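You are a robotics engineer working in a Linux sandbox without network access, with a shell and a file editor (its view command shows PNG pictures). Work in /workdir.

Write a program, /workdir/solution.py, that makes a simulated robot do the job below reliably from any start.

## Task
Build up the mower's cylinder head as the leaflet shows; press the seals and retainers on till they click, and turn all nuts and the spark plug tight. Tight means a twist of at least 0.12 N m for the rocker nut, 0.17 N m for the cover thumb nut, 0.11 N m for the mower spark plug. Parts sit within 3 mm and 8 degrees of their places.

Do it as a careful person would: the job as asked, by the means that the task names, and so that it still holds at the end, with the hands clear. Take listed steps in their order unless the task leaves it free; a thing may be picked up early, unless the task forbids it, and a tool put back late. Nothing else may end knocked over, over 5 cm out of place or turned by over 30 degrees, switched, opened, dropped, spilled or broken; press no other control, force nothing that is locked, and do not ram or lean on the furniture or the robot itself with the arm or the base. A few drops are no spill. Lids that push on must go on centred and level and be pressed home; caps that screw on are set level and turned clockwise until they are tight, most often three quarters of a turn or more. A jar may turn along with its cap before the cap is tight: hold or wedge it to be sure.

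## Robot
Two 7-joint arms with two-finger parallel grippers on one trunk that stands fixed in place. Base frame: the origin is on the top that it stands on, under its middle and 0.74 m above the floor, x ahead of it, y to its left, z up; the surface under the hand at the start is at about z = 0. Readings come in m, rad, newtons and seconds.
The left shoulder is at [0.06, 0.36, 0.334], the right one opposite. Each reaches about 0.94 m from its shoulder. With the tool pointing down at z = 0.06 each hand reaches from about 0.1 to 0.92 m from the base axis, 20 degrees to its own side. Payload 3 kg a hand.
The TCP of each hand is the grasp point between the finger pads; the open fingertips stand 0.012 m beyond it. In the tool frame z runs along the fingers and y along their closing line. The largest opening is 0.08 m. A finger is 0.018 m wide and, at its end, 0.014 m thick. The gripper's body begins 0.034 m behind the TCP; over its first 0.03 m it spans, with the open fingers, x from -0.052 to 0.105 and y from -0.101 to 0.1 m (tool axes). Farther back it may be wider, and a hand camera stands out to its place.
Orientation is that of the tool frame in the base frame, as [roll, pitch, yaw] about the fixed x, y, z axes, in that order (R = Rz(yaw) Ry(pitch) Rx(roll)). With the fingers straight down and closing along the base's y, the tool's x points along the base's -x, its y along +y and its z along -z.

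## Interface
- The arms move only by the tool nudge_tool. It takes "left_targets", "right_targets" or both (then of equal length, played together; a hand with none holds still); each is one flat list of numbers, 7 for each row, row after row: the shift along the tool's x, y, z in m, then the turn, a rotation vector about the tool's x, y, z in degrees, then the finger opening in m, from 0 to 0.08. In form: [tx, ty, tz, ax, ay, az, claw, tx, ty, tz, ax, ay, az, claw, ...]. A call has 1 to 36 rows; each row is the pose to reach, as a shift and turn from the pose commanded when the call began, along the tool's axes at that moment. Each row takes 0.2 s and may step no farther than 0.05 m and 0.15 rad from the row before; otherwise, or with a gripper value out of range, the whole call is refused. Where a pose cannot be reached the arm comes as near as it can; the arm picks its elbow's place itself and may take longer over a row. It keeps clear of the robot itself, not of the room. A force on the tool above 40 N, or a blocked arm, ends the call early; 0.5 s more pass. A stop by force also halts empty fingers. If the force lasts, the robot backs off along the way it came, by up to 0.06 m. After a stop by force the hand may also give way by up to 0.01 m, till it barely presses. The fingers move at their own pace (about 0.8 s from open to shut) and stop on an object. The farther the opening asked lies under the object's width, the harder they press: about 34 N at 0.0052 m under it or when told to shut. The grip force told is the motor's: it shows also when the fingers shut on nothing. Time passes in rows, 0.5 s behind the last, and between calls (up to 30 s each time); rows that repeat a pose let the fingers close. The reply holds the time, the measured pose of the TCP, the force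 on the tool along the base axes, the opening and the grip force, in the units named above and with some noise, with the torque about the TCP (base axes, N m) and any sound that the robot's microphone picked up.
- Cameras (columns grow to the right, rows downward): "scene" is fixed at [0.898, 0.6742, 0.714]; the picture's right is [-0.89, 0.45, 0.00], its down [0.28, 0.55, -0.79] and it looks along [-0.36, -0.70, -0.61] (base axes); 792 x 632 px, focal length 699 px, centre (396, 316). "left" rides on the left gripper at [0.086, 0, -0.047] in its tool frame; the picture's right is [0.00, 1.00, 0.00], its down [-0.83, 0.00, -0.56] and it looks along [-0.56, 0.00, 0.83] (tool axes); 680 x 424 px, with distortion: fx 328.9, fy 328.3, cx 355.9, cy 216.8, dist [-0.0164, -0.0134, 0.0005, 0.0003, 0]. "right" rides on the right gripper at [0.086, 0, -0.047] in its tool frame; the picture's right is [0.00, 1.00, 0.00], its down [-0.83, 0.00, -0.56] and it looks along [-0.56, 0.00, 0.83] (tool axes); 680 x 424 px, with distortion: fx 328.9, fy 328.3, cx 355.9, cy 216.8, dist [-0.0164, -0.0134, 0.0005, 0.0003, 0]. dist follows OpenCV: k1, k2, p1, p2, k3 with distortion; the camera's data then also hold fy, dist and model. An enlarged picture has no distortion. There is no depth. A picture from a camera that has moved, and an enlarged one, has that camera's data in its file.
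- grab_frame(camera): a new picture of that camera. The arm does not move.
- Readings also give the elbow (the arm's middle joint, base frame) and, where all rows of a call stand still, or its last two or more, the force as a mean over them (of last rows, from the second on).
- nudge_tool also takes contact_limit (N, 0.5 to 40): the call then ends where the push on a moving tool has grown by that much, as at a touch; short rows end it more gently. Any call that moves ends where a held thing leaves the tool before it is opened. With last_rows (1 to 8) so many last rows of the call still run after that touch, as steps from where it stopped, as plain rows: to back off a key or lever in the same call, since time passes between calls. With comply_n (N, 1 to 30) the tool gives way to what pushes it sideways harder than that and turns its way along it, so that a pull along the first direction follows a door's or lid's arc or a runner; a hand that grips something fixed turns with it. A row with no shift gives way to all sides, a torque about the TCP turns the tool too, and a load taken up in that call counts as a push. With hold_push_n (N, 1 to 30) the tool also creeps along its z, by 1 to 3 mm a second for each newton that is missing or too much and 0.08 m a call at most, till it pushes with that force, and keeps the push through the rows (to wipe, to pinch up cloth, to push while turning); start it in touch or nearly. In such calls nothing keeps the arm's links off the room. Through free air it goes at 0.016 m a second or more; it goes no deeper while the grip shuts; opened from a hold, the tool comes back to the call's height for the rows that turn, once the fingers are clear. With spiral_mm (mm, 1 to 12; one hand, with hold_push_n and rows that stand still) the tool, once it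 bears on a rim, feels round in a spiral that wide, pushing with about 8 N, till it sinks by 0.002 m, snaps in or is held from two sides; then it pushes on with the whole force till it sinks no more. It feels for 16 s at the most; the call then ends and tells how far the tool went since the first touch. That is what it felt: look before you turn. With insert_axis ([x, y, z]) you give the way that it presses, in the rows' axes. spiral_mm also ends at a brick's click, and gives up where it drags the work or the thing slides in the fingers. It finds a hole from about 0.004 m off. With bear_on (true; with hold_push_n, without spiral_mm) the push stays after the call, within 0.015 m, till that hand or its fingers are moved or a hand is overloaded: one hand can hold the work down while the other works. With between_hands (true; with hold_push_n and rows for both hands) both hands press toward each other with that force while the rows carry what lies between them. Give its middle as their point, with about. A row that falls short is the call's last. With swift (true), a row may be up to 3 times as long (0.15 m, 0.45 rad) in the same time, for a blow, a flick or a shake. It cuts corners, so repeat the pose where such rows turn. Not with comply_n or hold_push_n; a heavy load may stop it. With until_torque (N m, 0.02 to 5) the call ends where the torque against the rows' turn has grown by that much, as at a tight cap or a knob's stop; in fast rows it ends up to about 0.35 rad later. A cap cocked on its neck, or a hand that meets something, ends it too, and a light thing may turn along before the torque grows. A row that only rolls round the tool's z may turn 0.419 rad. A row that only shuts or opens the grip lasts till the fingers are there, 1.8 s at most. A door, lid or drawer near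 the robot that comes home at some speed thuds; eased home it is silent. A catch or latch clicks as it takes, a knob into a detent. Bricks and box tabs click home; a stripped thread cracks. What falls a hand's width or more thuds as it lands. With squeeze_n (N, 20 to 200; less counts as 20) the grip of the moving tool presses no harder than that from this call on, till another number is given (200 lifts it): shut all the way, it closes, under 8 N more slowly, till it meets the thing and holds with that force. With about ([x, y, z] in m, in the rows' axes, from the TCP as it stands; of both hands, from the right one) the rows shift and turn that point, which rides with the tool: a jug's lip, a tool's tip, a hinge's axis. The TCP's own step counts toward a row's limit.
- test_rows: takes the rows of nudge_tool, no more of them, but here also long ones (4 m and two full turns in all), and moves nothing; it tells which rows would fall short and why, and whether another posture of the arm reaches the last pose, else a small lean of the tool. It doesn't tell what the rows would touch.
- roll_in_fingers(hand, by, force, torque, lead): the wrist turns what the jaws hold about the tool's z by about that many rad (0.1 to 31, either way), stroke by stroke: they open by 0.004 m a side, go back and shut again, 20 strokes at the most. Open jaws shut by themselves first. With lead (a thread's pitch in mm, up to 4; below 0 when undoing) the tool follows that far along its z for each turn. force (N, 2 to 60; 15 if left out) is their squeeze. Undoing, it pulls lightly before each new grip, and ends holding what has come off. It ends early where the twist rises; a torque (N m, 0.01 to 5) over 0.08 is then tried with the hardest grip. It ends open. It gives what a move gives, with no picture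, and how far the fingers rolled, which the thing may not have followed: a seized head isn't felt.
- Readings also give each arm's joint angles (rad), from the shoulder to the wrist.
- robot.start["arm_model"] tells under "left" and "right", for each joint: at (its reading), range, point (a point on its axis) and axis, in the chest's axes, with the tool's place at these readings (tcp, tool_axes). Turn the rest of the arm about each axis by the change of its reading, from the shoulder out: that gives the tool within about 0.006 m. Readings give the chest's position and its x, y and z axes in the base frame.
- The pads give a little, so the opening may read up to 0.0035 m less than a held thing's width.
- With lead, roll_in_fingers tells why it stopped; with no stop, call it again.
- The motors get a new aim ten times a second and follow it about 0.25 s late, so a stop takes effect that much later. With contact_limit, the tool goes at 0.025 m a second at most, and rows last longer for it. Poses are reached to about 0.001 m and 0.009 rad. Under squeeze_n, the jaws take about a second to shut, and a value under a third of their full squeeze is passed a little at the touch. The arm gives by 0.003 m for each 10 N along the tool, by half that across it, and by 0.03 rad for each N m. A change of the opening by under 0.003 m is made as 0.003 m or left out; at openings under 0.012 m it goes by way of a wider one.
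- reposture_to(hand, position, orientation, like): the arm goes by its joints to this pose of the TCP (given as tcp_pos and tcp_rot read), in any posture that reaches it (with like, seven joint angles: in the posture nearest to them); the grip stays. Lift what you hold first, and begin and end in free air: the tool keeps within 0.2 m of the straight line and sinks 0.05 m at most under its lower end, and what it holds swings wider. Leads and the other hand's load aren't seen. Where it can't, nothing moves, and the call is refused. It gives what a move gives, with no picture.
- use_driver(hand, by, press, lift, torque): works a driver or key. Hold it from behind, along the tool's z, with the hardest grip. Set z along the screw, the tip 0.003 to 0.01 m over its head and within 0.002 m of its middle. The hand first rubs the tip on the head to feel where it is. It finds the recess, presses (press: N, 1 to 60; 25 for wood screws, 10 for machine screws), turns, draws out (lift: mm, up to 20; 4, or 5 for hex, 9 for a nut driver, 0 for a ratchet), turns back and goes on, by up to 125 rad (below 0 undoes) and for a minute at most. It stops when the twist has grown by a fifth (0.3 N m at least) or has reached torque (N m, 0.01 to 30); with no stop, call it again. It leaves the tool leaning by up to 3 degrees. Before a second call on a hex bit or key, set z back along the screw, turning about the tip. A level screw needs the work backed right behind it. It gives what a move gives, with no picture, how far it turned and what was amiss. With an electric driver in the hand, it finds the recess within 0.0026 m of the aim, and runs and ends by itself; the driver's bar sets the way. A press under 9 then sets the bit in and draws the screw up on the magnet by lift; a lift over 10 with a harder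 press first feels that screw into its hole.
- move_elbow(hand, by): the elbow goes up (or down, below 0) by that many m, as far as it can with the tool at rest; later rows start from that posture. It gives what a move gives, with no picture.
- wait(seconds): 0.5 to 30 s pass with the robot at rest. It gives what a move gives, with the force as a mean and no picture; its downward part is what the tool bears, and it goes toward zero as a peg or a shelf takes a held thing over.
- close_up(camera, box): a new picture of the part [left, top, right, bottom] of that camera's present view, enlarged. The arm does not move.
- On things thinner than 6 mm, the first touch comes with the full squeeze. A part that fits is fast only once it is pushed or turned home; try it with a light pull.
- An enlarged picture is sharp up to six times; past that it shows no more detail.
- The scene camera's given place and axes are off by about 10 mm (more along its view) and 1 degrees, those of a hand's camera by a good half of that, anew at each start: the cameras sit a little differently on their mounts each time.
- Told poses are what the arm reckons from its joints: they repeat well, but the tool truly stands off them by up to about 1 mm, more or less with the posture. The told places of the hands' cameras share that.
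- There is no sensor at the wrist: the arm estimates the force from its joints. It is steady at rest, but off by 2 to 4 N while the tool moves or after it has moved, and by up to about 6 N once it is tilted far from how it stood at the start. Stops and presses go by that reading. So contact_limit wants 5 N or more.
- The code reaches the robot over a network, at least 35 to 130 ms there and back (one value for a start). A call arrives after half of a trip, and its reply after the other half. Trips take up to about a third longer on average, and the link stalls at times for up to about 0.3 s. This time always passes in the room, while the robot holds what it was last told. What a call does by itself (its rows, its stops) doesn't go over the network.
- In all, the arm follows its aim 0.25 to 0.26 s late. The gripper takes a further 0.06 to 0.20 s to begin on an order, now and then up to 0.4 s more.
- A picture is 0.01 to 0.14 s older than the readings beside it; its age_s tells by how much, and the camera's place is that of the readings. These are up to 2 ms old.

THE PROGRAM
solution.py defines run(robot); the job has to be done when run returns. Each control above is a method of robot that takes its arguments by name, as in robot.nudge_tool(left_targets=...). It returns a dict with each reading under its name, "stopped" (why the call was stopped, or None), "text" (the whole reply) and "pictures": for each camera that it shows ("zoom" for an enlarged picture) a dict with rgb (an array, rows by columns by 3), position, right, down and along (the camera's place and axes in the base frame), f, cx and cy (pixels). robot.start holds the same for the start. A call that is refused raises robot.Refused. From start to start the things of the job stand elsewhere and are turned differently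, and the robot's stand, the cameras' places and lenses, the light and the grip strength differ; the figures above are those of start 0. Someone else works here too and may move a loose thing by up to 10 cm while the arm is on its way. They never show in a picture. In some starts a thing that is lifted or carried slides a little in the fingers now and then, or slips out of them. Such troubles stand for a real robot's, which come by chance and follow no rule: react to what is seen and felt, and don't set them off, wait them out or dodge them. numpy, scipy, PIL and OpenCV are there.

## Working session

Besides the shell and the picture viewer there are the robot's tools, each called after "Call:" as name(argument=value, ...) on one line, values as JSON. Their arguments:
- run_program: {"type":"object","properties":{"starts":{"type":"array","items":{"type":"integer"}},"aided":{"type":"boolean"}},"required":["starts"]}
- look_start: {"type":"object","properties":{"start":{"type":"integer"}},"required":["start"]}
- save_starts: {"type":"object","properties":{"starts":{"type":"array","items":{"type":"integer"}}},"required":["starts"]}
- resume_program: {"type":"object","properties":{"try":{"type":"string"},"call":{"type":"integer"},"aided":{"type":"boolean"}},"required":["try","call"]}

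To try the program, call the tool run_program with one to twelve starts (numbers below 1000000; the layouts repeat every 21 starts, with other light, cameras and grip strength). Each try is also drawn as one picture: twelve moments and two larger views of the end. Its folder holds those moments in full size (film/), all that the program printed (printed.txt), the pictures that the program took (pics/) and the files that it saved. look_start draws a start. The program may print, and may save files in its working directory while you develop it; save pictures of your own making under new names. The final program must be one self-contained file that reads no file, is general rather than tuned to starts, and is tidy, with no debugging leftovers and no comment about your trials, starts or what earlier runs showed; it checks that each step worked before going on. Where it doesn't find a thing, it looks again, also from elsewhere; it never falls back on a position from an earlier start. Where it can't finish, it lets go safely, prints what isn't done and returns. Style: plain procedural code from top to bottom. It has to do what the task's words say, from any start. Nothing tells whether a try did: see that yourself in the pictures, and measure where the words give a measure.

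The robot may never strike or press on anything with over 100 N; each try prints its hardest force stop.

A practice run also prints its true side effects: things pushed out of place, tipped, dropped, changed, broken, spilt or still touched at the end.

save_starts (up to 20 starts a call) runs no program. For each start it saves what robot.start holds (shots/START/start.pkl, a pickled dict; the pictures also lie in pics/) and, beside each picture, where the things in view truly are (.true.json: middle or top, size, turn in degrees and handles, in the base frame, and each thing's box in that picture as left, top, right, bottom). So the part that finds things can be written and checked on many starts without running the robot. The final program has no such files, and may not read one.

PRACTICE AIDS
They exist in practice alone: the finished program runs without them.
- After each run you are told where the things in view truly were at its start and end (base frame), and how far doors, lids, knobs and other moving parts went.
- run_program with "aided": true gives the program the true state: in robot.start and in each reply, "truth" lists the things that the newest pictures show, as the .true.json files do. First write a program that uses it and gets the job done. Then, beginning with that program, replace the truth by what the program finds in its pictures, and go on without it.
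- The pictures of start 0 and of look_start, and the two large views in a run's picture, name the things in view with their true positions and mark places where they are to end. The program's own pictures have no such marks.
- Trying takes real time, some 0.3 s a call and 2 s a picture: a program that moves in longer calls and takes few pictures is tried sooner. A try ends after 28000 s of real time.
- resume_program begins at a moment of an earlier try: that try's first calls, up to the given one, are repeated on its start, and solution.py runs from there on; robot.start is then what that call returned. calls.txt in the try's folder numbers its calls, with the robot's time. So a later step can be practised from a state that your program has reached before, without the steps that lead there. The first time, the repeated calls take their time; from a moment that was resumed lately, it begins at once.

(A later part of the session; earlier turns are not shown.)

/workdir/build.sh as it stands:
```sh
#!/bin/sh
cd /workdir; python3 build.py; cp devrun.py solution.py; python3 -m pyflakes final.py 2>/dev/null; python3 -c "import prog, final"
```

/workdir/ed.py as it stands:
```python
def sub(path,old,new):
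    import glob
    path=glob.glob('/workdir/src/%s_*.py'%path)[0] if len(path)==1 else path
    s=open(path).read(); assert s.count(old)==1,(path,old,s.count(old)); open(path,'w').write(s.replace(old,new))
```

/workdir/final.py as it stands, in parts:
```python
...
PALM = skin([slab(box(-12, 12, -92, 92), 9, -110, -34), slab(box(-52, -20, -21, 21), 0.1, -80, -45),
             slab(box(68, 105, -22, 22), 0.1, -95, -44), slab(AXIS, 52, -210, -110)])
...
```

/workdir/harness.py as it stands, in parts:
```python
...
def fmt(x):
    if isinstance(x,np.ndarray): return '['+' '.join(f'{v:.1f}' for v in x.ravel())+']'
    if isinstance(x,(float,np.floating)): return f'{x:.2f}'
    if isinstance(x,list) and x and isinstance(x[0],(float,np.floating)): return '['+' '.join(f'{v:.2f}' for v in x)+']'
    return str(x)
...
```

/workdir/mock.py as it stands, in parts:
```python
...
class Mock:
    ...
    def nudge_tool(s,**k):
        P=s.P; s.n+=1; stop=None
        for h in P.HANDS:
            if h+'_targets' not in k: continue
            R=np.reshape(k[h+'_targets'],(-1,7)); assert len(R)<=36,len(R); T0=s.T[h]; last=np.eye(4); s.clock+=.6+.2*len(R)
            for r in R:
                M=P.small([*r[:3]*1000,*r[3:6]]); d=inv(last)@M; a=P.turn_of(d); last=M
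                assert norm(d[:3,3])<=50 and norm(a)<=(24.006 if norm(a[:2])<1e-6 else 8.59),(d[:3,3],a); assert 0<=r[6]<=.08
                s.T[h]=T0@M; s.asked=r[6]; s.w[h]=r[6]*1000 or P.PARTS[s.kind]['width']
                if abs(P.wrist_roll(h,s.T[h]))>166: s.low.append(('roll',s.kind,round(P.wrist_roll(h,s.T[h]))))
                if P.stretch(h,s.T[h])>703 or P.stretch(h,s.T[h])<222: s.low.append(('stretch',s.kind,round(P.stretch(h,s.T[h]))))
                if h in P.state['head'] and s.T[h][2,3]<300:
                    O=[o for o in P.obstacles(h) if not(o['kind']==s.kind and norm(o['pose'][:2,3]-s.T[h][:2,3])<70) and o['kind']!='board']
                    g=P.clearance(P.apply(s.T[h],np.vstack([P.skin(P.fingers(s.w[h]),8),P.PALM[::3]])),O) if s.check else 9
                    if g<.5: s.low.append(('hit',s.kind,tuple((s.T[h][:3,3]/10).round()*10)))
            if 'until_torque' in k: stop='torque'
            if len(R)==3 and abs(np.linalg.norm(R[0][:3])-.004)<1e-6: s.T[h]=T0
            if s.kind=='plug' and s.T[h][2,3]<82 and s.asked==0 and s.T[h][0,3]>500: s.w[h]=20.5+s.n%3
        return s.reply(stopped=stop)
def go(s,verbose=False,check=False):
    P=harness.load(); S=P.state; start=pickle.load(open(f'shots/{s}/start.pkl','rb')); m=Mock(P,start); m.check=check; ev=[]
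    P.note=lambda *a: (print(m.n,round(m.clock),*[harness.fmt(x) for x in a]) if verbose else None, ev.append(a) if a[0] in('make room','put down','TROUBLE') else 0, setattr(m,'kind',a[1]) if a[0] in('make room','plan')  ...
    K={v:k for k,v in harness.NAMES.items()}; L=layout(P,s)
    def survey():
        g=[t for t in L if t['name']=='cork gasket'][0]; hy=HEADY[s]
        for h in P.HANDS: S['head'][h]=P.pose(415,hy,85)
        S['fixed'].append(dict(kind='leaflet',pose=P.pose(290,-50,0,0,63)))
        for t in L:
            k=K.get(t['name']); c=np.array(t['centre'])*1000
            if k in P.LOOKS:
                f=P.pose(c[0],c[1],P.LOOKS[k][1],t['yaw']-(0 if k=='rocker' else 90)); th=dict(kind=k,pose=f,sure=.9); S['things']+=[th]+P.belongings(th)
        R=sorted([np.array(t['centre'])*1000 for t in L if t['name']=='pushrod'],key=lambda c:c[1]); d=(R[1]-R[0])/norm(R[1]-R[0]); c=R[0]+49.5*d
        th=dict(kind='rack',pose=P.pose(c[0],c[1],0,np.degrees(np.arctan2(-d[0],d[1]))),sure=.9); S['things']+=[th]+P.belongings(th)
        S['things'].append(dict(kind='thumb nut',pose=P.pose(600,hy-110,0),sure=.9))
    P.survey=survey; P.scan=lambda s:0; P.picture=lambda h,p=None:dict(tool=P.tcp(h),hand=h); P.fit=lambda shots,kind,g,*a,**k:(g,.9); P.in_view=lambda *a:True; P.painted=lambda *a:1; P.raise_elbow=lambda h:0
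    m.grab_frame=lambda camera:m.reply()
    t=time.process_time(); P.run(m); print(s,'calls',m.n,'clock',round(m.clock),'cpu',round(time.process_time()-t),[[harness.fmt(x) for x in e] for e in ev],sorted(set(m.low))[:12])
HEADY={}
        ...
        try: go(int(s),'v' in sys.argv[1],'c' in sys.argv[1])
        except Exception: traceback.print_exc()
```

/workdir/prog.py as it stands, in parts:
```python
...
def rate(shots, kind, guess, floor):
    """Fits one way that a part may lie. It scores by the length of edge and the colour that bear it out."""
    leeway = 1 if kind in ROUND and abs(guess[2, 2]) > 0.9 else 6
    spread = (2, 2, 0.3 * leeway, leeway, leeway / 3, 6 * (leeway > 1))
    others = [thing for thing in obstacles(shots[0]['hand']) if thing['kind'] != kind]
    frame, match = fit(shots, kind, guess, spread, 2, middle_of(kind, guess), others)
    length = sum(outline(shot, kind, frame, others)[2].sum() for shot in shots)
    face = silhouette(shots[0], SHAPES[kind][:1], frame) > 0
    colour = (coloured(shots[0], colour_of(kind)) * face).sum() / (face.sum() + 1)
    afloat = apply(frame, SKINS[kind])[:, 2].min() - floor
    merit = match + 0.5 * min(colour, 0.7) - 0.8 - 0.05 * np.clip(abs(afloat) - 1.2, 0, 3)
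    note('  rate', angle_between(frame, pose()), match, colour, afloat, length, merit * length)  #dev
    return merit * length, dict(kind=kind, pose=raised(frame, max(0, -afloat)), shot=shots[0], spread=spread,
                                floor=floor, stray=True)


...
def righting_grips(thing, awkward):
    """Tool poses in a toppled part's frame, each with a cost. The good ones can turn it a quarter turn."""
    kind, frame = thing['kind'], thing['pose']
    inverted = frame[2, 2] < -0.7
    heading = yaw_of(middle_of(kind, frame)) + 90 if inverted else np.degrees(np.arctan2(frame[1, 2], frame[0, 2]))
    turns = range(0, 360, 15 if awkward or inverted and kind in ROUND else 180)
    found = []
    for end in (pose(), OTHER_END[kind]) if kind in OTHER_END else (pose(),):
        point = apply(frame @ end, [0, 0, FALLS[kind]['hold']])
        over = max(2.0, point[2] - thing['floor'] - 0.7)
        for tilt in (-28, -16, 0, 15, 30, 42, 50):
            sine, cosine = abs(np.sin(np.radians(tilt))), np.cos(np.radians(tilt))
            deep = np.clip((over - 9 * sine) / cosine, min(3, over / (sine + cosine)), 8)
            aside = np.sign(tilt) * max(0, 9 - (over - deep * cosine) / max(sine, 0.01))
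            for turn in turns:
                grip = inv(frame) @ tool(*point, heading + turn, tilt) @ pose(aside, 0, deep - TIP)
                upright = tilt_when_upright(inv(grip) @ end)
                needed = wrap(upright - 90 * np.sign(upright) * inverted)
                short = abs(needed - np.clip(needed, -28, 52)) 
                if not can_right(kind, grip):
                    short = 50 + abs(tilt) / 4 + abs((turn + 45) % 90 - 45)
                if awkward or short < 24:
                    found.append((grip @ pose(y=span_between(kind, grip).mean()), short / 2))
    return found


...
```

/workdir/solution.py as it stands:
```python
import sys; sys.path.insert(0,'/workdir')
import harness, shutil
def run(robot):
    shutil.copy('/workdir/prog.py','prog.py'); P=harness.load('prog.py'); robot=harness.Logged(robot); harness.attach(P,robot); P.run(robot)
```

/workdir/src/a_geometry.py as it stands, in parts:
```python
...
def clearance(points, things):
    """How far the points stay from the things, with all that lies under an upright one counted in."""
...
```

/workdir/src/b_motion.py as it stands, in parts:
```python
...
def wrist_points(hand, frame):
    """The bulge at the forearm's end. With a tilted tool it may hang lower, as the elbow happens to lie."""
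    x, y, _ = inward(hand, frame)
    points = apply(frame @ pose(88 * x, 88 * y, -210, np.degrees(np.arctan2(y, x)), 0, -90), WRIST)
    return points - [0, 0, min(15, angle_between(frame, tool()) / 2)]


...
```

```bash
cd /workdir; python3 - <<'E'
from ed import sub
sub('f',"np.clip(needed, -28, 52)) \n","np.clip(needed, -28, 52))\n")
sub('e','''                                floor=floor, stray=True)''','''                                floor=floor + afloat * (afloat > 2.5), stray=True)''')
s=open('mock.py').read()
s=s.replace("P.PALM[::3]])),O) if s.check else 9","P.PALM[::3]])),O) if s.check else 9\n                    if s.check and P.clearance(P.wrist_points(h,s.T[h]),O)<3: s.low.append(('WRIST',s.kind,tuple((s.T[h][:3,3]/10).round()*10)))")
open('mock.py','w').write(s)
E
./build.sh; (python3 mock.py c 0 1 2 3 4 5 6 7 8 9 > m1.txt &  python3 mock.py c 10 11 12 13 14 15 16 17 18 19 > m2.txt; wait); sed 's/np.float64//g' m1.txt m2.txt | cut -c1-600
```

```text
The cylinder head is built up.
0 calls 361 clock 908 cpu 31 [] [('hit', 'plate', ((430.0), (-60.0), (110.0))), ('hit', 'retainer', ((380.0), (-90.0), (130.0))), ('hit', 'retainer', ((380.0), (-30.0), (130.0))), ('hit', 'thumb nut', ((410.0), (20.0), (130.0))), ('hit', 'thumb nut', ((420.0), (-140.0), (130.0))), ('hit', 'thumb nut', ((420.0), (20.0), (130.0)))]
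The cylinder head is built up.
4 calls 364 clock 914 cpu 32 [] [('hit', 'gasket', ((470.0), (-60.0), (120.0))), ('hit', 'plate', ((430.0), (-60.0), (110.0))), ('hit', 'retainer', ((380.0), (-90.0), (130.0))), ('hit', 'retainer', ((380.0), (-30.0), (130.0))), ('hit', 'thumb nut', ((410.0), (-140.0), (130.0))), ('hit', 'thumb nut', ((420.0), (-140.0), (130.0))), ('hit', 'thumb nut', ((420.0), (20.0), (130.0)))]
The cylinder head is built up.
6 calls 364 clock 916 cpu 29 [] [('hit', 'plate', ((430.0), (-60.0), (110.0))), ('hit', 'retainer', ((380.0), (-90.0), (130.0))), ('hit', 'retainer', ((380.0), (-30.0), (130.0))), ('hit', 'thumb nut', ((410.0), (-140.0), (130.0))), ('hit', 'thumb nut', ((420.0), (-140.0), (130.0))), ('hit', 'thumb nut', ((420.0), (20.0), (130.0))), ('stretch', 'pushrod', 222)]
The cylinder head is built up.
7 calls 364 clock 911 cpu 28 [] [('hit', 'gasket', ((470.0), (30.0), (120.0))), ('hit', 'gasket', ((470.0), (30.0), (130.0))), ('hit', 'gasket', ((470.0), (30.0), (150.0))), ('hit', 'plate', ((430.0), (40.0), (110.0))), ('hit', 'retainer', ((380.0), (10.0), (130.0))), ('hit', 'retainer', ((380.0), (70.0), (130.0))), ('hit', 'thumb nut', ((420.0), (-40.0), (130.0))), ('hit', 'thumb nut', ((420.0), (120.0), (130.0))), ('stretch', 'gasket', 221)]
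The cylinder head is built up.
8 calls 361 clock 910 cpu 29 [] [('hit', 'gasket', ((470.0), (-60.0), (120.0))), ('hit', 'plate', ((430.0), (-60.0), (110.0))), ('hit', 'retainer', ((380.0), (-90.0), (130.0))), ('hit', 'retainer', ((380.0), (-30.0), (130.0))), ('hit', 'thumb nut', ((410.0), (-140.0), (130.0))), ('hit', 'thumb nut', ((420.0), (-140.0), (130.0))), ('hit', 'thumb nut', ((420.0), (20.0), (130.0)))]
The cylinder head is built up.
9 calls 364 clock 920 cpu 33 [] [('hit', 'plate', ((430.0), (-60.0), (110.0))), ('hit', 'retainer', ((380.0), (-90.0), (130.0))), ('hit', 'retainer', ((380.0), (-30.0), (130.0))), ('hit', 'thumb nut', ((420.0), (-140.0), (130.0))), ('hit', 'thumb nut', ((420.0), (20.0), (130.0)))]
The cylinder head is built up.
11 calls 361 clock 914 cpu 34 [] [('hit', 'gasket', ((470.0), (-60.0), (120.0))), ('hit', 'plate', ((430.0), (-60.0), (110.0))), ('hit', 'retainer', ((380.0), (-90.0), (130.0))), ('hit', 'retainer', ((380.0), (-30.0), (130.0))), ('hit', 'thumb nut', ((420.0), (-140.0), (130.0))), ('hit', 'thumb nut', ((420.0), (20.0), (130.0)))]
The cylinder head is built up.
16 calls 367 clock 924 cpu 37 [] [('hit', 'plate', ((430.0), (-60.0), (110.0))), ('hit', 'retainer', ((380.0), (-90.0), (130.0))), ('hit', 'retainer', ((380.0), (-30.0), (130.0))), ('hit', 'thumb nut', ((410.0), (-140.0), (130.0))), ('hit', 'thumb nut', ((420.0), (-140.0), (130.0))), ('hit', 'thumb nut', ((420.0), (20.0), (130.0)))]
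The cylinder head is built up.
17 calls 364 clock 917 cpu 33 [] [('hit', 'gasket', ((470.0), (-70.0), (120.0))), ('hit', 'gasket', ((470.0), (-70.0), (130.0))), ('hit', 'gasket', ((470.0), (-70.0), (150.0))), ('hit', 'plate', ((430.0), (-60.0), (110.0))), ('hit', 'retainer', ((380.0), (-90.0), (130.0))), ('hit', 'retainer', ((380.0), (-30.0), (130.0))), ('hit', 'thumb nut', ((410.0), (-140.0), (130.0))), ('hit', 'thumb nut', ((410.0), (20.0), (130.0))), ('hit', 'thumb nut', ((420.0), (-140.0), (130.0))), ('hit', 'thumb nut', ((420.0), (20.0), (130.0)))]Traceback (most recent call last):
  File "/workdir/mock.py", line 64, in <module>
    try: go(int(s),'v' in sys.argv[1],'c' in sys.argv[1])
         ~~^^^^^^^^^^^^^^^^^^^^^^^^^^^^^^^^^^^^^^^^^^^^^^
  File "/workdir/mock.py", line 58, in go
    t=time.process_time(); P.run(m); print(s,'calls',m.n,'clock',round(m.clock),'cpu',round(time.process_time()-t),[[harness.fmt(x) for x in e] for e in ev],sorted(set(m.low))[:12])
                           ~~~~~^^^
  File "/workdir/prog.py", line 1809, in run
    fit_part(*step)
    ~~~~~~~~^^^^^^^
  File "/workdir/prog.py", line 1775, in fit_part
    bring(hand, kind, axis, found)
    ~~~~~^^^^^^^^^^^^^^^^^^^^^^^^^
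  File "/workdir/prog.py", line 1755, in bring
    fetch(hand, kind)
    ~~~~~^^^^^^^^^^^^
  File "/workdir/prog.py", line 1498, in fetch
    thing = look_at(hand, known[0]) if within_reach(hand, known[0]) else known[0]
            ~~~~~~~^^^^^^^^^^^^^^^^
  File "/workdir/prog.py", line 1234, in look_at
    return look_again(hand, thing)
  File "/workdir/prog.py", line 1225, in look_again
    thing = examine(hand, thing['kind'], np.array([*spot[:2], thing.get('floor', table_height(hand))]))
  File "/workdir/prog.py", line 1059, in examine
    guesses = attitudes(shots[0], kind, spot, search)
  File "/workdir/prog.py", line 1009, in attitudes
    points, along, weights = outline(shot, kind, frame)
                             ~~~~~~~^^^^^^^^^^^^^^^^^^^
  File "/workdir/prog.py", line 505, in outline
    pixels = project(shot, apply(frame, points))
  File "/workdir/prog.py", line 436, in project
    return np.stack([shot['f'] * x + shot['cx'], shot.get('fy', shot['f']) * y + shot['cy']], -1) - 0.5
                     ~~~~^^^^^
KeyError: 'f'
Traceback (most recent call last):
  File "/workdir/mock.py", line 64, in <module>
    try: go(int(s),'v' in sys.argv[1],'c' in sys.argv[1])
         ~~^^^^^^^^^^^^^^^^^^^^^^^^^^^^^^^^^^^^^^^^^^^^^^
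  File "/workdir/mock.py", line 58, in go
    t=time.process_time(); P.run(m); print(s,'calls',m.n,'clock',round(m.clock),'cpu',round(time.process_time()-t),[[harness.fmt(x) for x in e] for e in ev],sorted(set(m.low))[:12])
                           ~~~~~^^^
  File "/workdir/prog.py", line 1809, in run
    fit_part(*step)
    ~~~~~~~~^^^^^^^
  File "/workdir/prog.py", line 1775, in fit_part
    bring(hand, kind, axis, found)
    ~~~~~^^^^^^^^^^^^^^^^^^^^^^^^^
  File "/workdir/prog.py", line 1755, in bring
    fetch(hand, kind)
    ~~~~~^^^^^^^^^^^^
  File "/workdir/prog.py", line 1498, in fetch
    thing = look_at(hand, known[0]) if within_reach(hand, known[0]) else known[0]
            ~~~~~~~^^^^^^^^^^^^^^^^
  File "/workdir/prog.py", line 1234, in look_at
    return look_again(hand, thing)
  File "/workdir/prog.py", line 1225, in look_again
    thing = examine(hand, thing['kind'], np.array([*spot[:2], thing.get('floor', table_height(hand))]))
  File "/workdir/prog.py", line 1059, in examine
    guesses = attitudes(shots[0], kind, spot, search)
  File "/workdir/prog.py", line 1009, in attitudes
    points, along, weights = outline(shot, kind, frame)
                             ~~~~~~~^^^^^^^^^^^^^^^^^^^
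  File "/workdir/prog.py", line 505, in outline
    pixels = project(shot, apply(frame, points))
  File "/workdir/prog.py", line 436, in project
    return np.stack([shot['f'] * x + shot['cx'], shot.get('fy', shot['f']) * y + shot['cy']], -1) - 0.5
                     ~~~~^^^^^
KeyError: 'f'
Traceback (most recent call last):
  File "/workdir/mock.py", line 64, in <module>
    try: go(int(s),'v' in sys.argv[1],'c' in sys.argv[1])
         ~~^^^^^^^^^^^^^^^^^^^^^^^^^^^^^^^^^^^^^^^^^^^^^^
  File "/workdir/mock.py", line 58, in go
    t=time.process_time(); P.run(m); print(s,'calls',m.n,'clock',round(m.clock),'cpu',round(time.process_time()-t),[[harness.fmt(x) for x in e] for e in ev],sorted(set(m.low))[:12])
                           ~~~~~^^^
  File "/workdir/prog.py", line 1809, in run
    fit_part(*step)
    ~~~~~~~~^^^^^^^
  File "/workdir/prog.py", line 1775, in fit_part
    bring(hand, kind, axis, found)
    ~~~~~^^^^^^^^^^^^^^^^^^^^^^^^^
  File "/workdir/prog.py", line 1755, in bring
    fetch(hand, kind)
    ~~~~~^^^^^^^^^^^^
  File "/workdir/prog.py", line 1498, in fetch
    thing = look_at(hand, known[0]) if within_reach(hand, known[0]) else known[0]
            ~~~~~~~^^^^^^^^^^^^^^^^
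  File "/workdir/prog.py", line 1234, in look_at
    return look_again(hand, thing)
  File "/workdir/prog.py", line 1225, in look_again
    thing = examine(hand, thing['kind'], np.array([*spot[:2], thing.get('floor', table_height(hand))]))
  File "/workdir/prog.py", line 1059, in examine
    guesses = attitudes(shots[0], kind, spot, search)
  File "/workdir/prog.py", line 1009, in attitudes
    points, along, weights = outline(shot, kind, frame)
                             ~~~~~~~^^^^^^^^^^^^^^^^^^^
  File "/workdir/prog.py", line 505, in outline
    pixels = project(shot, apply(frame, points))
  File "/workdir/prog.py", line 436, in project
    return np.stack([shot['f'] * x + shot['cx'], shot.get('fy', shot['f']) * y + shot['cy']], -1) - 0.5
                     ~~~~^^^^^
KeyError: 'f'
Traceback (most recent call last):
  File "/workdir/mock.py", line 64, in <module>
    try: go(int(s),'v' in sys.argv[1],'c' in sys.argv[1])
         ~~^^^^^^^^^^^^^^^^^^^^^^^^^^^^^^^^^^^^^^^^^^^^^^
  File "/workdir/mock.py", line 58, in go
    t=time.process_time(); P.run(m); print(s,'calls',m.n,'clock',round(m.clock),'cpu',round(time.process_time()-t),[[harness.fmt(x) for x in e] for e in ev],sorted(set(m.low))[:12])
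                           ~~~~~^^^
  File "/workdir/prog.py", line 1809, in run
    fit_part(*step)
    ~~~~~~~~^^^^^^^
  File "/workdir/prog.py", line 1775, in fit_part
    bring(hand, kind, axis, found)
    ~~~~~^^^^^^^^^^^^^^^^^^^^^^^^^
  File "/workdir/prog.py", line 1755, in bring
    fetch(hand, kind)
    ~~~~~^^^^^^^^^^^^
  File "/workdir/prog.py", line 1498, in fetch
    thing = look_at(hand, known[0]) if within_reach(hand, known[0]) else known[0]
            ~~~~~~~^^^^^^^^^^^^^^^^
  File "/workdir/prog.py", line 1234, in look_at
    return look_again(hand, thing)
  File "/workdir/prog.py", line 1225, in look_again
    thing = examine(hand, thing['kind'], np.array([*spot[:2], thing.get('floor', table_height(hand))]))
  File "/workdir/prog.py", line 1059, in examine
    guesses = attitudes(shots[0], kind, spot, search)
  File "/workdir/prog.py", line 1009, in attitudes
    points, along, weights = outline(shot, kind, frame)
                             ~~~~~~~^^^^^^^^^^^^^^^^^^^
  File "/workdir/prog.py", line 505, in outline
    pixels = project(shot, apply(frame, points))
  File "/workdir/prog.py", line 436, in project
    return np.stack([shot['f'] * x + shot['cx'], shot.get('fy', shot['f']) * y + shot['cy']], -1) - 0.5
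                     ~~~~^^^^^
KeyError: 'f'
Traceback (most recent call last):
  File "/workdir/mock.py", line 64, in <module>
    try: go(int(s),'v' in sys.argv[1],'c' in sys.argv[1])
         ~~^^^^^^^^^^^^^^^^^^^^^^^^^^^^^^^^^^^^^^^^^^^^^^
  File "/workdir/mock.py", line 58, in go
    t=time.process_time(); P.run(m); print(s,'calls',m.n,'clock',round(m.clock),'cpu',round(time.process_time()-t),[[harness.fmt(x) for x in e] for e in ev],sorted(set(m.low))[:12])
                           ~~~~~^^^
  File "/workdir/prog.py", line 1809, in run
    fit_part(*step)
    ~~~~~~~~^^^^^^^
  File "/workdir/prog.py", line 1775, in fit_part
    bring(hand, kind, axis, found)
    ~~~~~^^^^^^^^^^^^^^^^^^^^^^^^^
  File "/workdir/prog.py", line 1755, in bring
    fetch(hand, kind)
    ~~~~~^^^^^^^^^^^^
  File "/workdir/prog.py", line 1498, in fetch
    thing = look_at(hand, known[0]) if within_reach(hand, known[0]) else known[0]
            ~~~~~~~^^^^^^^^^^^^^^^^
  File "/workdir/prog.py", line 1234, in look_at
    return look_again(hand, thing)
  File "/workdir/prog.py", line 1225, in look_again
    thing = examine(hand, thing['kind'], np.array([*spot[:2], thing.get('floor', table_height(hand))]))
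  File "/workdir/prog.py", line 1059, in examine
    guesses = attitudes(shots[0], kind, spot, search)
  File "/workdir/prog.py", line 1009, in attitudes
    points, along, weights = outline(shot, kind, frame)
                             ~~~~~~~^^^^^^^^^^^^^^^^^^^
  File "/workdir/prog.py", line 505, in outline
    pixels = project(shot, apply(frame, points))
  File "/workdir/prog.py", line 436, in project
    return np.stack([shot['f'] * x + shot['cx'], shot.get('fy', shot['f']) * y + shot['cy']], -1) - 0.5
                     ~~~~^^^^^
KeyError: 'f'
Traceback (most recent call last):
  File "/workdir/mock.py", line 64, in <module>
    try: go(int(s),'v' in sys.argv[1],'c' in sys.argv[1])
         ~~^^^^^^^^^^^^^^^^^^^^^^^^^^^^^^^^^^^^^^^^^^^^^^
  File "/workdir/mock.py", line 58, in go
    t=time.process_time(); P.run(m); print(s,'calls',m.n,'clock',round(m.clock),'cpu',round(time.process_time()-t),[[harness.fmt(x) for x in e] for e in ev],sorted(set(m.low))[:12])
                           ~~~~~^^^
  File "/workdir/prog.py", line 1809, in run
    fit_part(*step)
    ~~~~~~~~^^^^^^^
  File "/workdir/prog.py", line 1775, in fit_part
    bring(hand, kind, axis, found)
    ~~~~~^^^^^^^^^^^^^^^^^^^^^^^^^
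  File "/workdir/prog.py", line 1755, in bring
    fetch(hand, kind)
    ~~~~~^^^^^^^^^^^^
  File "/workdir/prog.py", line 1498, in fetch
    thing = look_at(hand, known[0]) if within_reach(hand, known[0]) else known[0]
            ~~~~~~~^^^^^^^^^^^^^^^^
  File "/workdir/prog.py", line 1234, in look_at
    return look_again(hand, thing)
  File "/workdir/prog.py", line 1225, in look_again
    thing = examine(hand, thing['kind'], np.array([*spot[:2], thing.get('floor', table_height(hand))]))
  File "/workdir/prog.py", line 1059, in examine
    guesses = attitudes(shots[0], kind, spot, search)
  File "/workdir/prog.py", line 1009, in attitudes
    points, along, weights = outline(shot, kind, frame)
                             ~~~~~~~^^^^^^^^^^^^^^^^^^^
  File "/workdir/prog.py", line 505, in outline
    pixels = project(shot, apply(frame, points))
  File "/workdir/prog.py", line 436, in project
    return np.stack([shot['f'] * x + shot['cx'], shot.get('fy', shot['f']) * y + shot['cy']], -1) - 0.5
                     ~~~~^^^^^
KeyError: 'f'
Traceback (most recent call last):
  File "/workdir/mock.py", line 64, in <module>
    try: go(int(s),'v' in sys.argv[1],'c' in sys.argv[1])
         ~~^^^^^^^^^^^^^^^^^^^^^^^^^^^^^^^^^^^^^^^^^^^^^^
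  File "/workdir/mock.py", line 58, in go
    t=time.process_time(); P.run(m); print(s,'calls',m.n,'clock',round(m.clock),'cpu',round(time.process_time()-t),[[harness.fmt(x) for x in e] for e in ev],sorted(set(m.low))[:12])
                           ~~~~~^^^
  File "/workdir/prog.py", line 1809, in run
    fit_part(*step)
    ~~~~~~~~^^^^^^^
  File "/workdir/prog.py", line 1775, in fit_part
    bring(hand, kind, axis, found)
    ~~~~~^^^^^^^^^^^^^^^^^^^^^^^^^
  File "/workdir/prog.py", line 1755, in bring
    fetch(hand, kind)
    ~~~~~^^^^^^^^^^^^
  File "/workdir/prog.py", line 1498, in fetch
    thing = look_at(hand, known[0]) if within_reach(hand, known[0]) else known[0]
            ~~~~~~~^^^^^^^^^^^^^^^^
  File "/workdir/prog.py", line 1234, in look_at
    return look_again(hand, thing)
  File "/workdir/prog.py", line 1225, in look_again
    thing = examine(hand, thing['kind'], np.array([*spot[:2], thing.get('floor', table_height(hand))]))
  File "/workdir/prog.py", line 1059, in examine
    guesses = attitudes(shots[0], kind, spot, search)
  File "/workdir/prog.py", line 1009, in attitudes
    points, along, weights = outline(shot, kind, frame)
                             ~~~~~~~^^^^^^^^^^^^^^^^^^^
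  File "/workdir/prog.py", line 505, in outline
    pixels = project(shot, apply(frame, points))
  File "/workdir/prog.py", line 436, in project
    return np.stack([shot['f'] * x + shot['cx'], shot.get('fy', shot['f']) * y + shot['cy']], -1) - 0.5
                     ~~~~^^^^^
KeyError: 'f'
Traceback (most recent call last):
  File "/workdir/mock.py", line 64, in <module>
    try: go(int(s),'v' in sys.argv[1],'c' in sys.argv[1])
         ~~^^^^^^^^^^^^^^^^^^^^^^^^^^^^^^^^^^^^^^^^^^^^^^
  File "/workdir/mock.py", line 58, in go
    t=time.process_time(); P.run(m); print(s,'calls',m.n,'clock',round(m.clock),'cpu',round(time.process_time()-t),[[harness.fmt(x) for x in e] for e in ev],sorted(set(m.low))[:12])
                           ~~~~~^^^
  File "/workdir/prog.py", line 1809, in run
    fit_part(*step)
    ~~~~~~~~^^^^^^^
  File "/workdir/prog.py", line 1775, in fit_part
    bring(hand, kind, axis, found)
    ~~~~~^^^^^^^^^^^^^^^^^^^^^^^^^
  File "/workdir/prog.py", line 1755, in bring
    fetch(hand, kind)
    ~~~~~^^^^^^^^^^^^
  File "/workdir/prog.py", line 1498, in fetch
    thing = look_at(hand, known[0]) if within_reach(hand, known[0]) else known[0]
            ~~~~~~~^^^^^^^^^^^^^^^^
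  File "/workdir/prog.py", line 1234, in look_at
    return look_again(hand, thing)
  File "/workdir/prog.py", line 1225, in look_again
    thing = examine(hand, thing['kind'], np.array([*spot[:2], thing.get('floor', table_height(hand))]))
  File "/workdir/prog.py", line 1059, in examine
    guesses = attitudes(shots[0], kind, spot, search)
  File "/workdir/prog.py", line 1009, in attitudes
    points, along, weights = outline(shot, kind, frame)
                             ~~~~~~~^^^^^^^^^^^^^^^^^^^
  File "/workdir/prog.py", line 505, in outline
    pixels = project(shot, apply(frame, points))
  File "/workdir/prog.py", line 436, in project
    return np.stack([shot['f'] * x + shot['cx'], shot.get('fy', shot['f']) * y + shot['cy']], -1) - 0.5
                     ~~~~^^^^^
KeyError: 'f'
Traceback (most recent call last):
  File "/workdir/mock.py", line 64, in <module>
    try: go(int(s),'v' in sys.argv[1],'c' in sys.argv[1])
         ~~^^^^^^^^^^^^^^^^^^^^^^^^^^^^^^^^^^^^^^^^^^^^^^
  File "/workdir/mock.py", line 58, in go
    t=time.process_time(); P.run(m); print(s,'calls',m.n,'clock',round(m.clock),'cpu',round(time.process_time()-t),[[harness.fmt(x) for x in e] for e in ev],sorted(set(m.low))[:12])
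                           ~~~~~^^^
  File "/workdir/prog.py", line 1809, in run
    fit_part(*step)
    ~~~~~~~~^^^^^^^
  File "/workdir/prog.py", line 1775, in fit_part
    bring(hand, kind, axis, found)
    ~~~~~^^^^^^^^^^^^^^^^^^^^^^^^^
  File "/workdir/prog.py", line 1755, in bring
    fetch(hand, kind)
    ~~~~~^^^^^^^^^^^^
  File "/workdir/prog.py", line 1498, in fetch
    thing = look_at(hand, known[0]) if within_reach(hand, known[0]) else known[0]
            ~~~~~~~^^^^^^^^^^^^^^^^
  File "/workdir/prog.py", line 1234, in look_at
    return look_again(hand, thing)
  File "/workdir/prog.py", line 1225, in look_again
    thing = examine(hand, thing['kind'], np.array([*spot[:2], thing.get('floor', table_height(hand))]))
  File "/workdir/prog.py", line 1059, in examine
    guesses = attitudes(shots[0], kind, spot, search)
  File "/workdir/prog.py", line 1009, in attitudes
    points, along, weights = outline(shot, kind, frame)
                             ~~~~~~~^^^^^^^^^^^^^^^^^^^
  File "/workdir/prog.py", line 505, in outline
    pixels = project(shot, apply(frame, points))
  File "/workdir/prog.py", line 436, in project
    return np.stack([shot['f'] * x + shot['cx'], shot.get('fy', shot['f']) * y + shot['cy']], -1) - 0.5
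                     ~~~~^^^^^
KeyError: 'f'
Traceback (most recent call last):
  File "/workdir/mock.py", line 64, in <module>
    try: go(int(s),'v' in sys.argv[1],'c' in sys.argv[1])
         ~~^^^^^^^^^^^^^^^^^^^^^^^^^^^^^^^^^^^^^^^^^^^^^^
  File "/workdir/mock.py", line 58, in go
    t=time.process_time(); P.run(m); print(s,'calls',m.n,'clock',round(m.clock),'cpu',round(time.process_time()-t),[[harness.fmt(x) for x in e] for e in ev],sorted(set(m.low))[:12])
                           ~~~~~^^^
  File "/workdir/prog.py", line 1805, in run
    survey()
    ~~~~~~^^
  File "/workdir/mock.py", line 53, in survey
    R=sorted([np.array(t['centre'])*1000 for t in L if t['name']=='pushrod'],key=lambda c:c[1]); d=(R[1]-R[0])/norm(R[1]-R[0]); c=R[0]+49.5*d
                                                                                                    ~^^^
IndexError: list index out of range
Traceback (most recent call last):
  File "/workdir/mock.py", line 64, in <module>
    try: go(int(s),'v' in sys.argv[1],'c' in sys.argv[1])
         ~~^^^^^^^^^^^^^^^^^^^^^^^^^^^^^^^^^^^^^^^^^^^^^^
  File "/workdir/mock.py", line 58, in go
    t=time.process_time(); P.run(m); print(s,'calls',m.n,'clock',round(m.clock),'cpu',round(time.process_time()-t),[[harness.fmt(x) for x in e] for e in ev],sorted(set(m.low))[:12])
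                           ~~~~~^^^
  File "/workdir/prog.py", line 1809, in run
    fit_part(*step)
    ~~~~~~~~^^^^^^^
  File "/workdir/prog.py", line 1775, in fit_part
    bring(hand, kind, axis, found)
    ~~~~~^^^^^^^^^^^^^^^^^^^^^^^^^
  File "/workdir/prog.py", line 1755, in bring
    fetch(hand, kind)
    ~~~~~^^^^^^^^^^^^
  File "/workdir/prog.py", line 1498, in fetch
    thing = look_at(hand, known[0]) if within_reach(hand, known[0]) else known[0]
            ~~~~~~~^^^^^^^^^^^^^^^^
  File "/workdir/prog.py", line 1234, in look_at
    return look_again(hand, thing)
  File "/workdir/prog.py", line 1225, in look_again
    thing = examine(hand, thing['kind'], np.array([*spot[:2], thing.get('floor', table_height(hand))]))
  File "/workdir/prog.py", line 1059, in examine
    guesses = attitudes(shots[0], kind, spot, search)
  File "/workdir/prog.py", line 1009, in attitudes
    points, along, weights = outline(shot, kind, frame)
                             ~~~~~~~^^^^^^^^^^^^^^^^^^^
  File "/workdir/prog.py", line 505, in outline
    pixels = project(shot, apply(frame, points))
  File "/workdir/prog.py", line 436, in project
    return np.stack([shot['f'] * x + shot['cx'], shot.get('fy', shot['f']) * y + shot['cy']], -1) - 0.5
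                     ~~~~^^^^^
KeyError: 'f'
```

```bash
cd /workdir; python3 - <<'E'
s=open('mock.py').read()
s=s.replace("    m.grab_frame=","    P.look_again=lambda h,t:(t.update(shot=0,spread=0),t)[1]\n    if 'w' in sys.argv[1]: P.WRIST=P.WRIST[:1]*0\n    m.grab_frame=")
s=s.replace("[[harness.fmt(x) for x in e] for e in ev],sorted(set(m.low))[:12])","[' '.join(harness.fmt(x) for x in e[1:3]) for e in ev],[(a,b,*np.ravel(c).astype(int).tolist()) for a,b,c in sorted(set(m.low)) if not(a=='hit' and abs(c[1]-HEADY[s])<95 and c[2]>100)][:8])")
s=s.replace("except Exception: traceback.print_exc()","except Exception: print(s,traceback.format_exc()[-200:])")
open('mock.py','w').write(s)
E
(python3 mock.py c 1 2 3 5 10 12 13 14 15 19 > m1.txt &  python3 mock.py w 1 2 3 5 10 12 13 14 15 19 > m2.txt; wait); grep -hv built m1.txt m2.txt | cut -c1-400
```

```text
1 calls 373 clock 916 cpu 28 ['cover right', 'cover [605.0 -385.0 0.0]'] []
2 calls 385 clock 947 cpu 48 ['spring left', 'spring [455.0 190.0 0.0]', 'rocker nut left', 'rocker nut [380.0 265.0 0.0]'] []
3 calls 373 clock 932 cpu 30 ['cover right', 'cover [605.0 -385.0 0.0]'] []
5 calls 382 clock 931 cpu 92 ['seal left', 'seal [430.0 190.0 0.0]', 'cover right', 'cover [605.0 -385.0 0.0]'] [('stretch', 'pushrod', 221), ('stretch', 'pushrod', 222)]
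10 calls 370 clock 917 cpu 26 ['cover right', 'cover [605.0 -385.0 0.0]'] []
12 calls 373 clock 930 cpu 28 ['cover right', 'cover [605.0 -460.0 0.0]'] [('stretch', 'pushrod', 221), ('stretch', 'pushrod', 222)]
13 calls 373 clock 926 cpu 64 ['seal left', 'seal [580.0 15.0 0.0]'] [('stretch', 'pushrod', 222)]
14 calls 385 clock 952 cpu 53 ['plate left', 'plate [605.0 15.0 0.0]', 'thumb nut right', 'thumb nut [555.0 -185.0 0.0]'] []
15 calls 370 clock 912 cpu 28 ['cover right', 'cover [605.0 -285.0 0.0]'] [('stretch', 'pushrod', 221), ('stretch', 'pushrod', 222)]
19 calls 370 clock 921 cpu 61 ['spring left', 'spring [530.0 90.0 0.0]'] []
1 calls 373 clock 916 cpu 2 ['cover right', 'cover [605.0 -385.0 0.0]'] []
2 calls 382 clock 945 cpu 15 ['spring left', 'spring [455.0 190.0 0.0]', 'rocker nut left', 'rocker nut [380.0 265.0 0.0]'] []
3 calls 373 clock 932 cpu 5 ['cover right', 'cover [605.0 -385.0 0.0]'] []
5 calls 382 clock 931 cpu 52 ['seal left', 'seal [430.0 190.0 0.0]', 'cover right', 'cover [605.0 -385.0 0.0]'] [('stretch', 'pushrod', 221), ('stretch', 'pushrod', 222)]
10 calls 370 clock 917 cpu 2 ['cover right', 'cover [605.0 -385.0 0.0]'] []
12 calls 373 clock 930 cpu 3 ['cover right', 'cover [605.0 -460.0 0.0]'] [('stretch', 'pushrod', 221), ('stretch', 'pushrod', 222)]
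13 calls 373 clock 926 cpu 28 ['seal left', 'seal [580.0 15.0 0.0]'] [('stretch', 'pushrod', 222)]
14 calls 385 clock 952 cpu 24 ['plate left', 'plate [605.0 15.0 0.0]', 'thumb nut right', 'thumb nut [555.0 -185.0 0.0]'] []
15 calls 370 clock 912 cpu 3 ['cover right', 'cover [605.0 -285.0 0.0]'] [('stretch', 'pushrod', 221), ('stretch', 'pushrod', 222)]
19 calls 370 clock 921 cpu 27 ['spring left', 'spring [530.0 90.0 0.0]'] []
```

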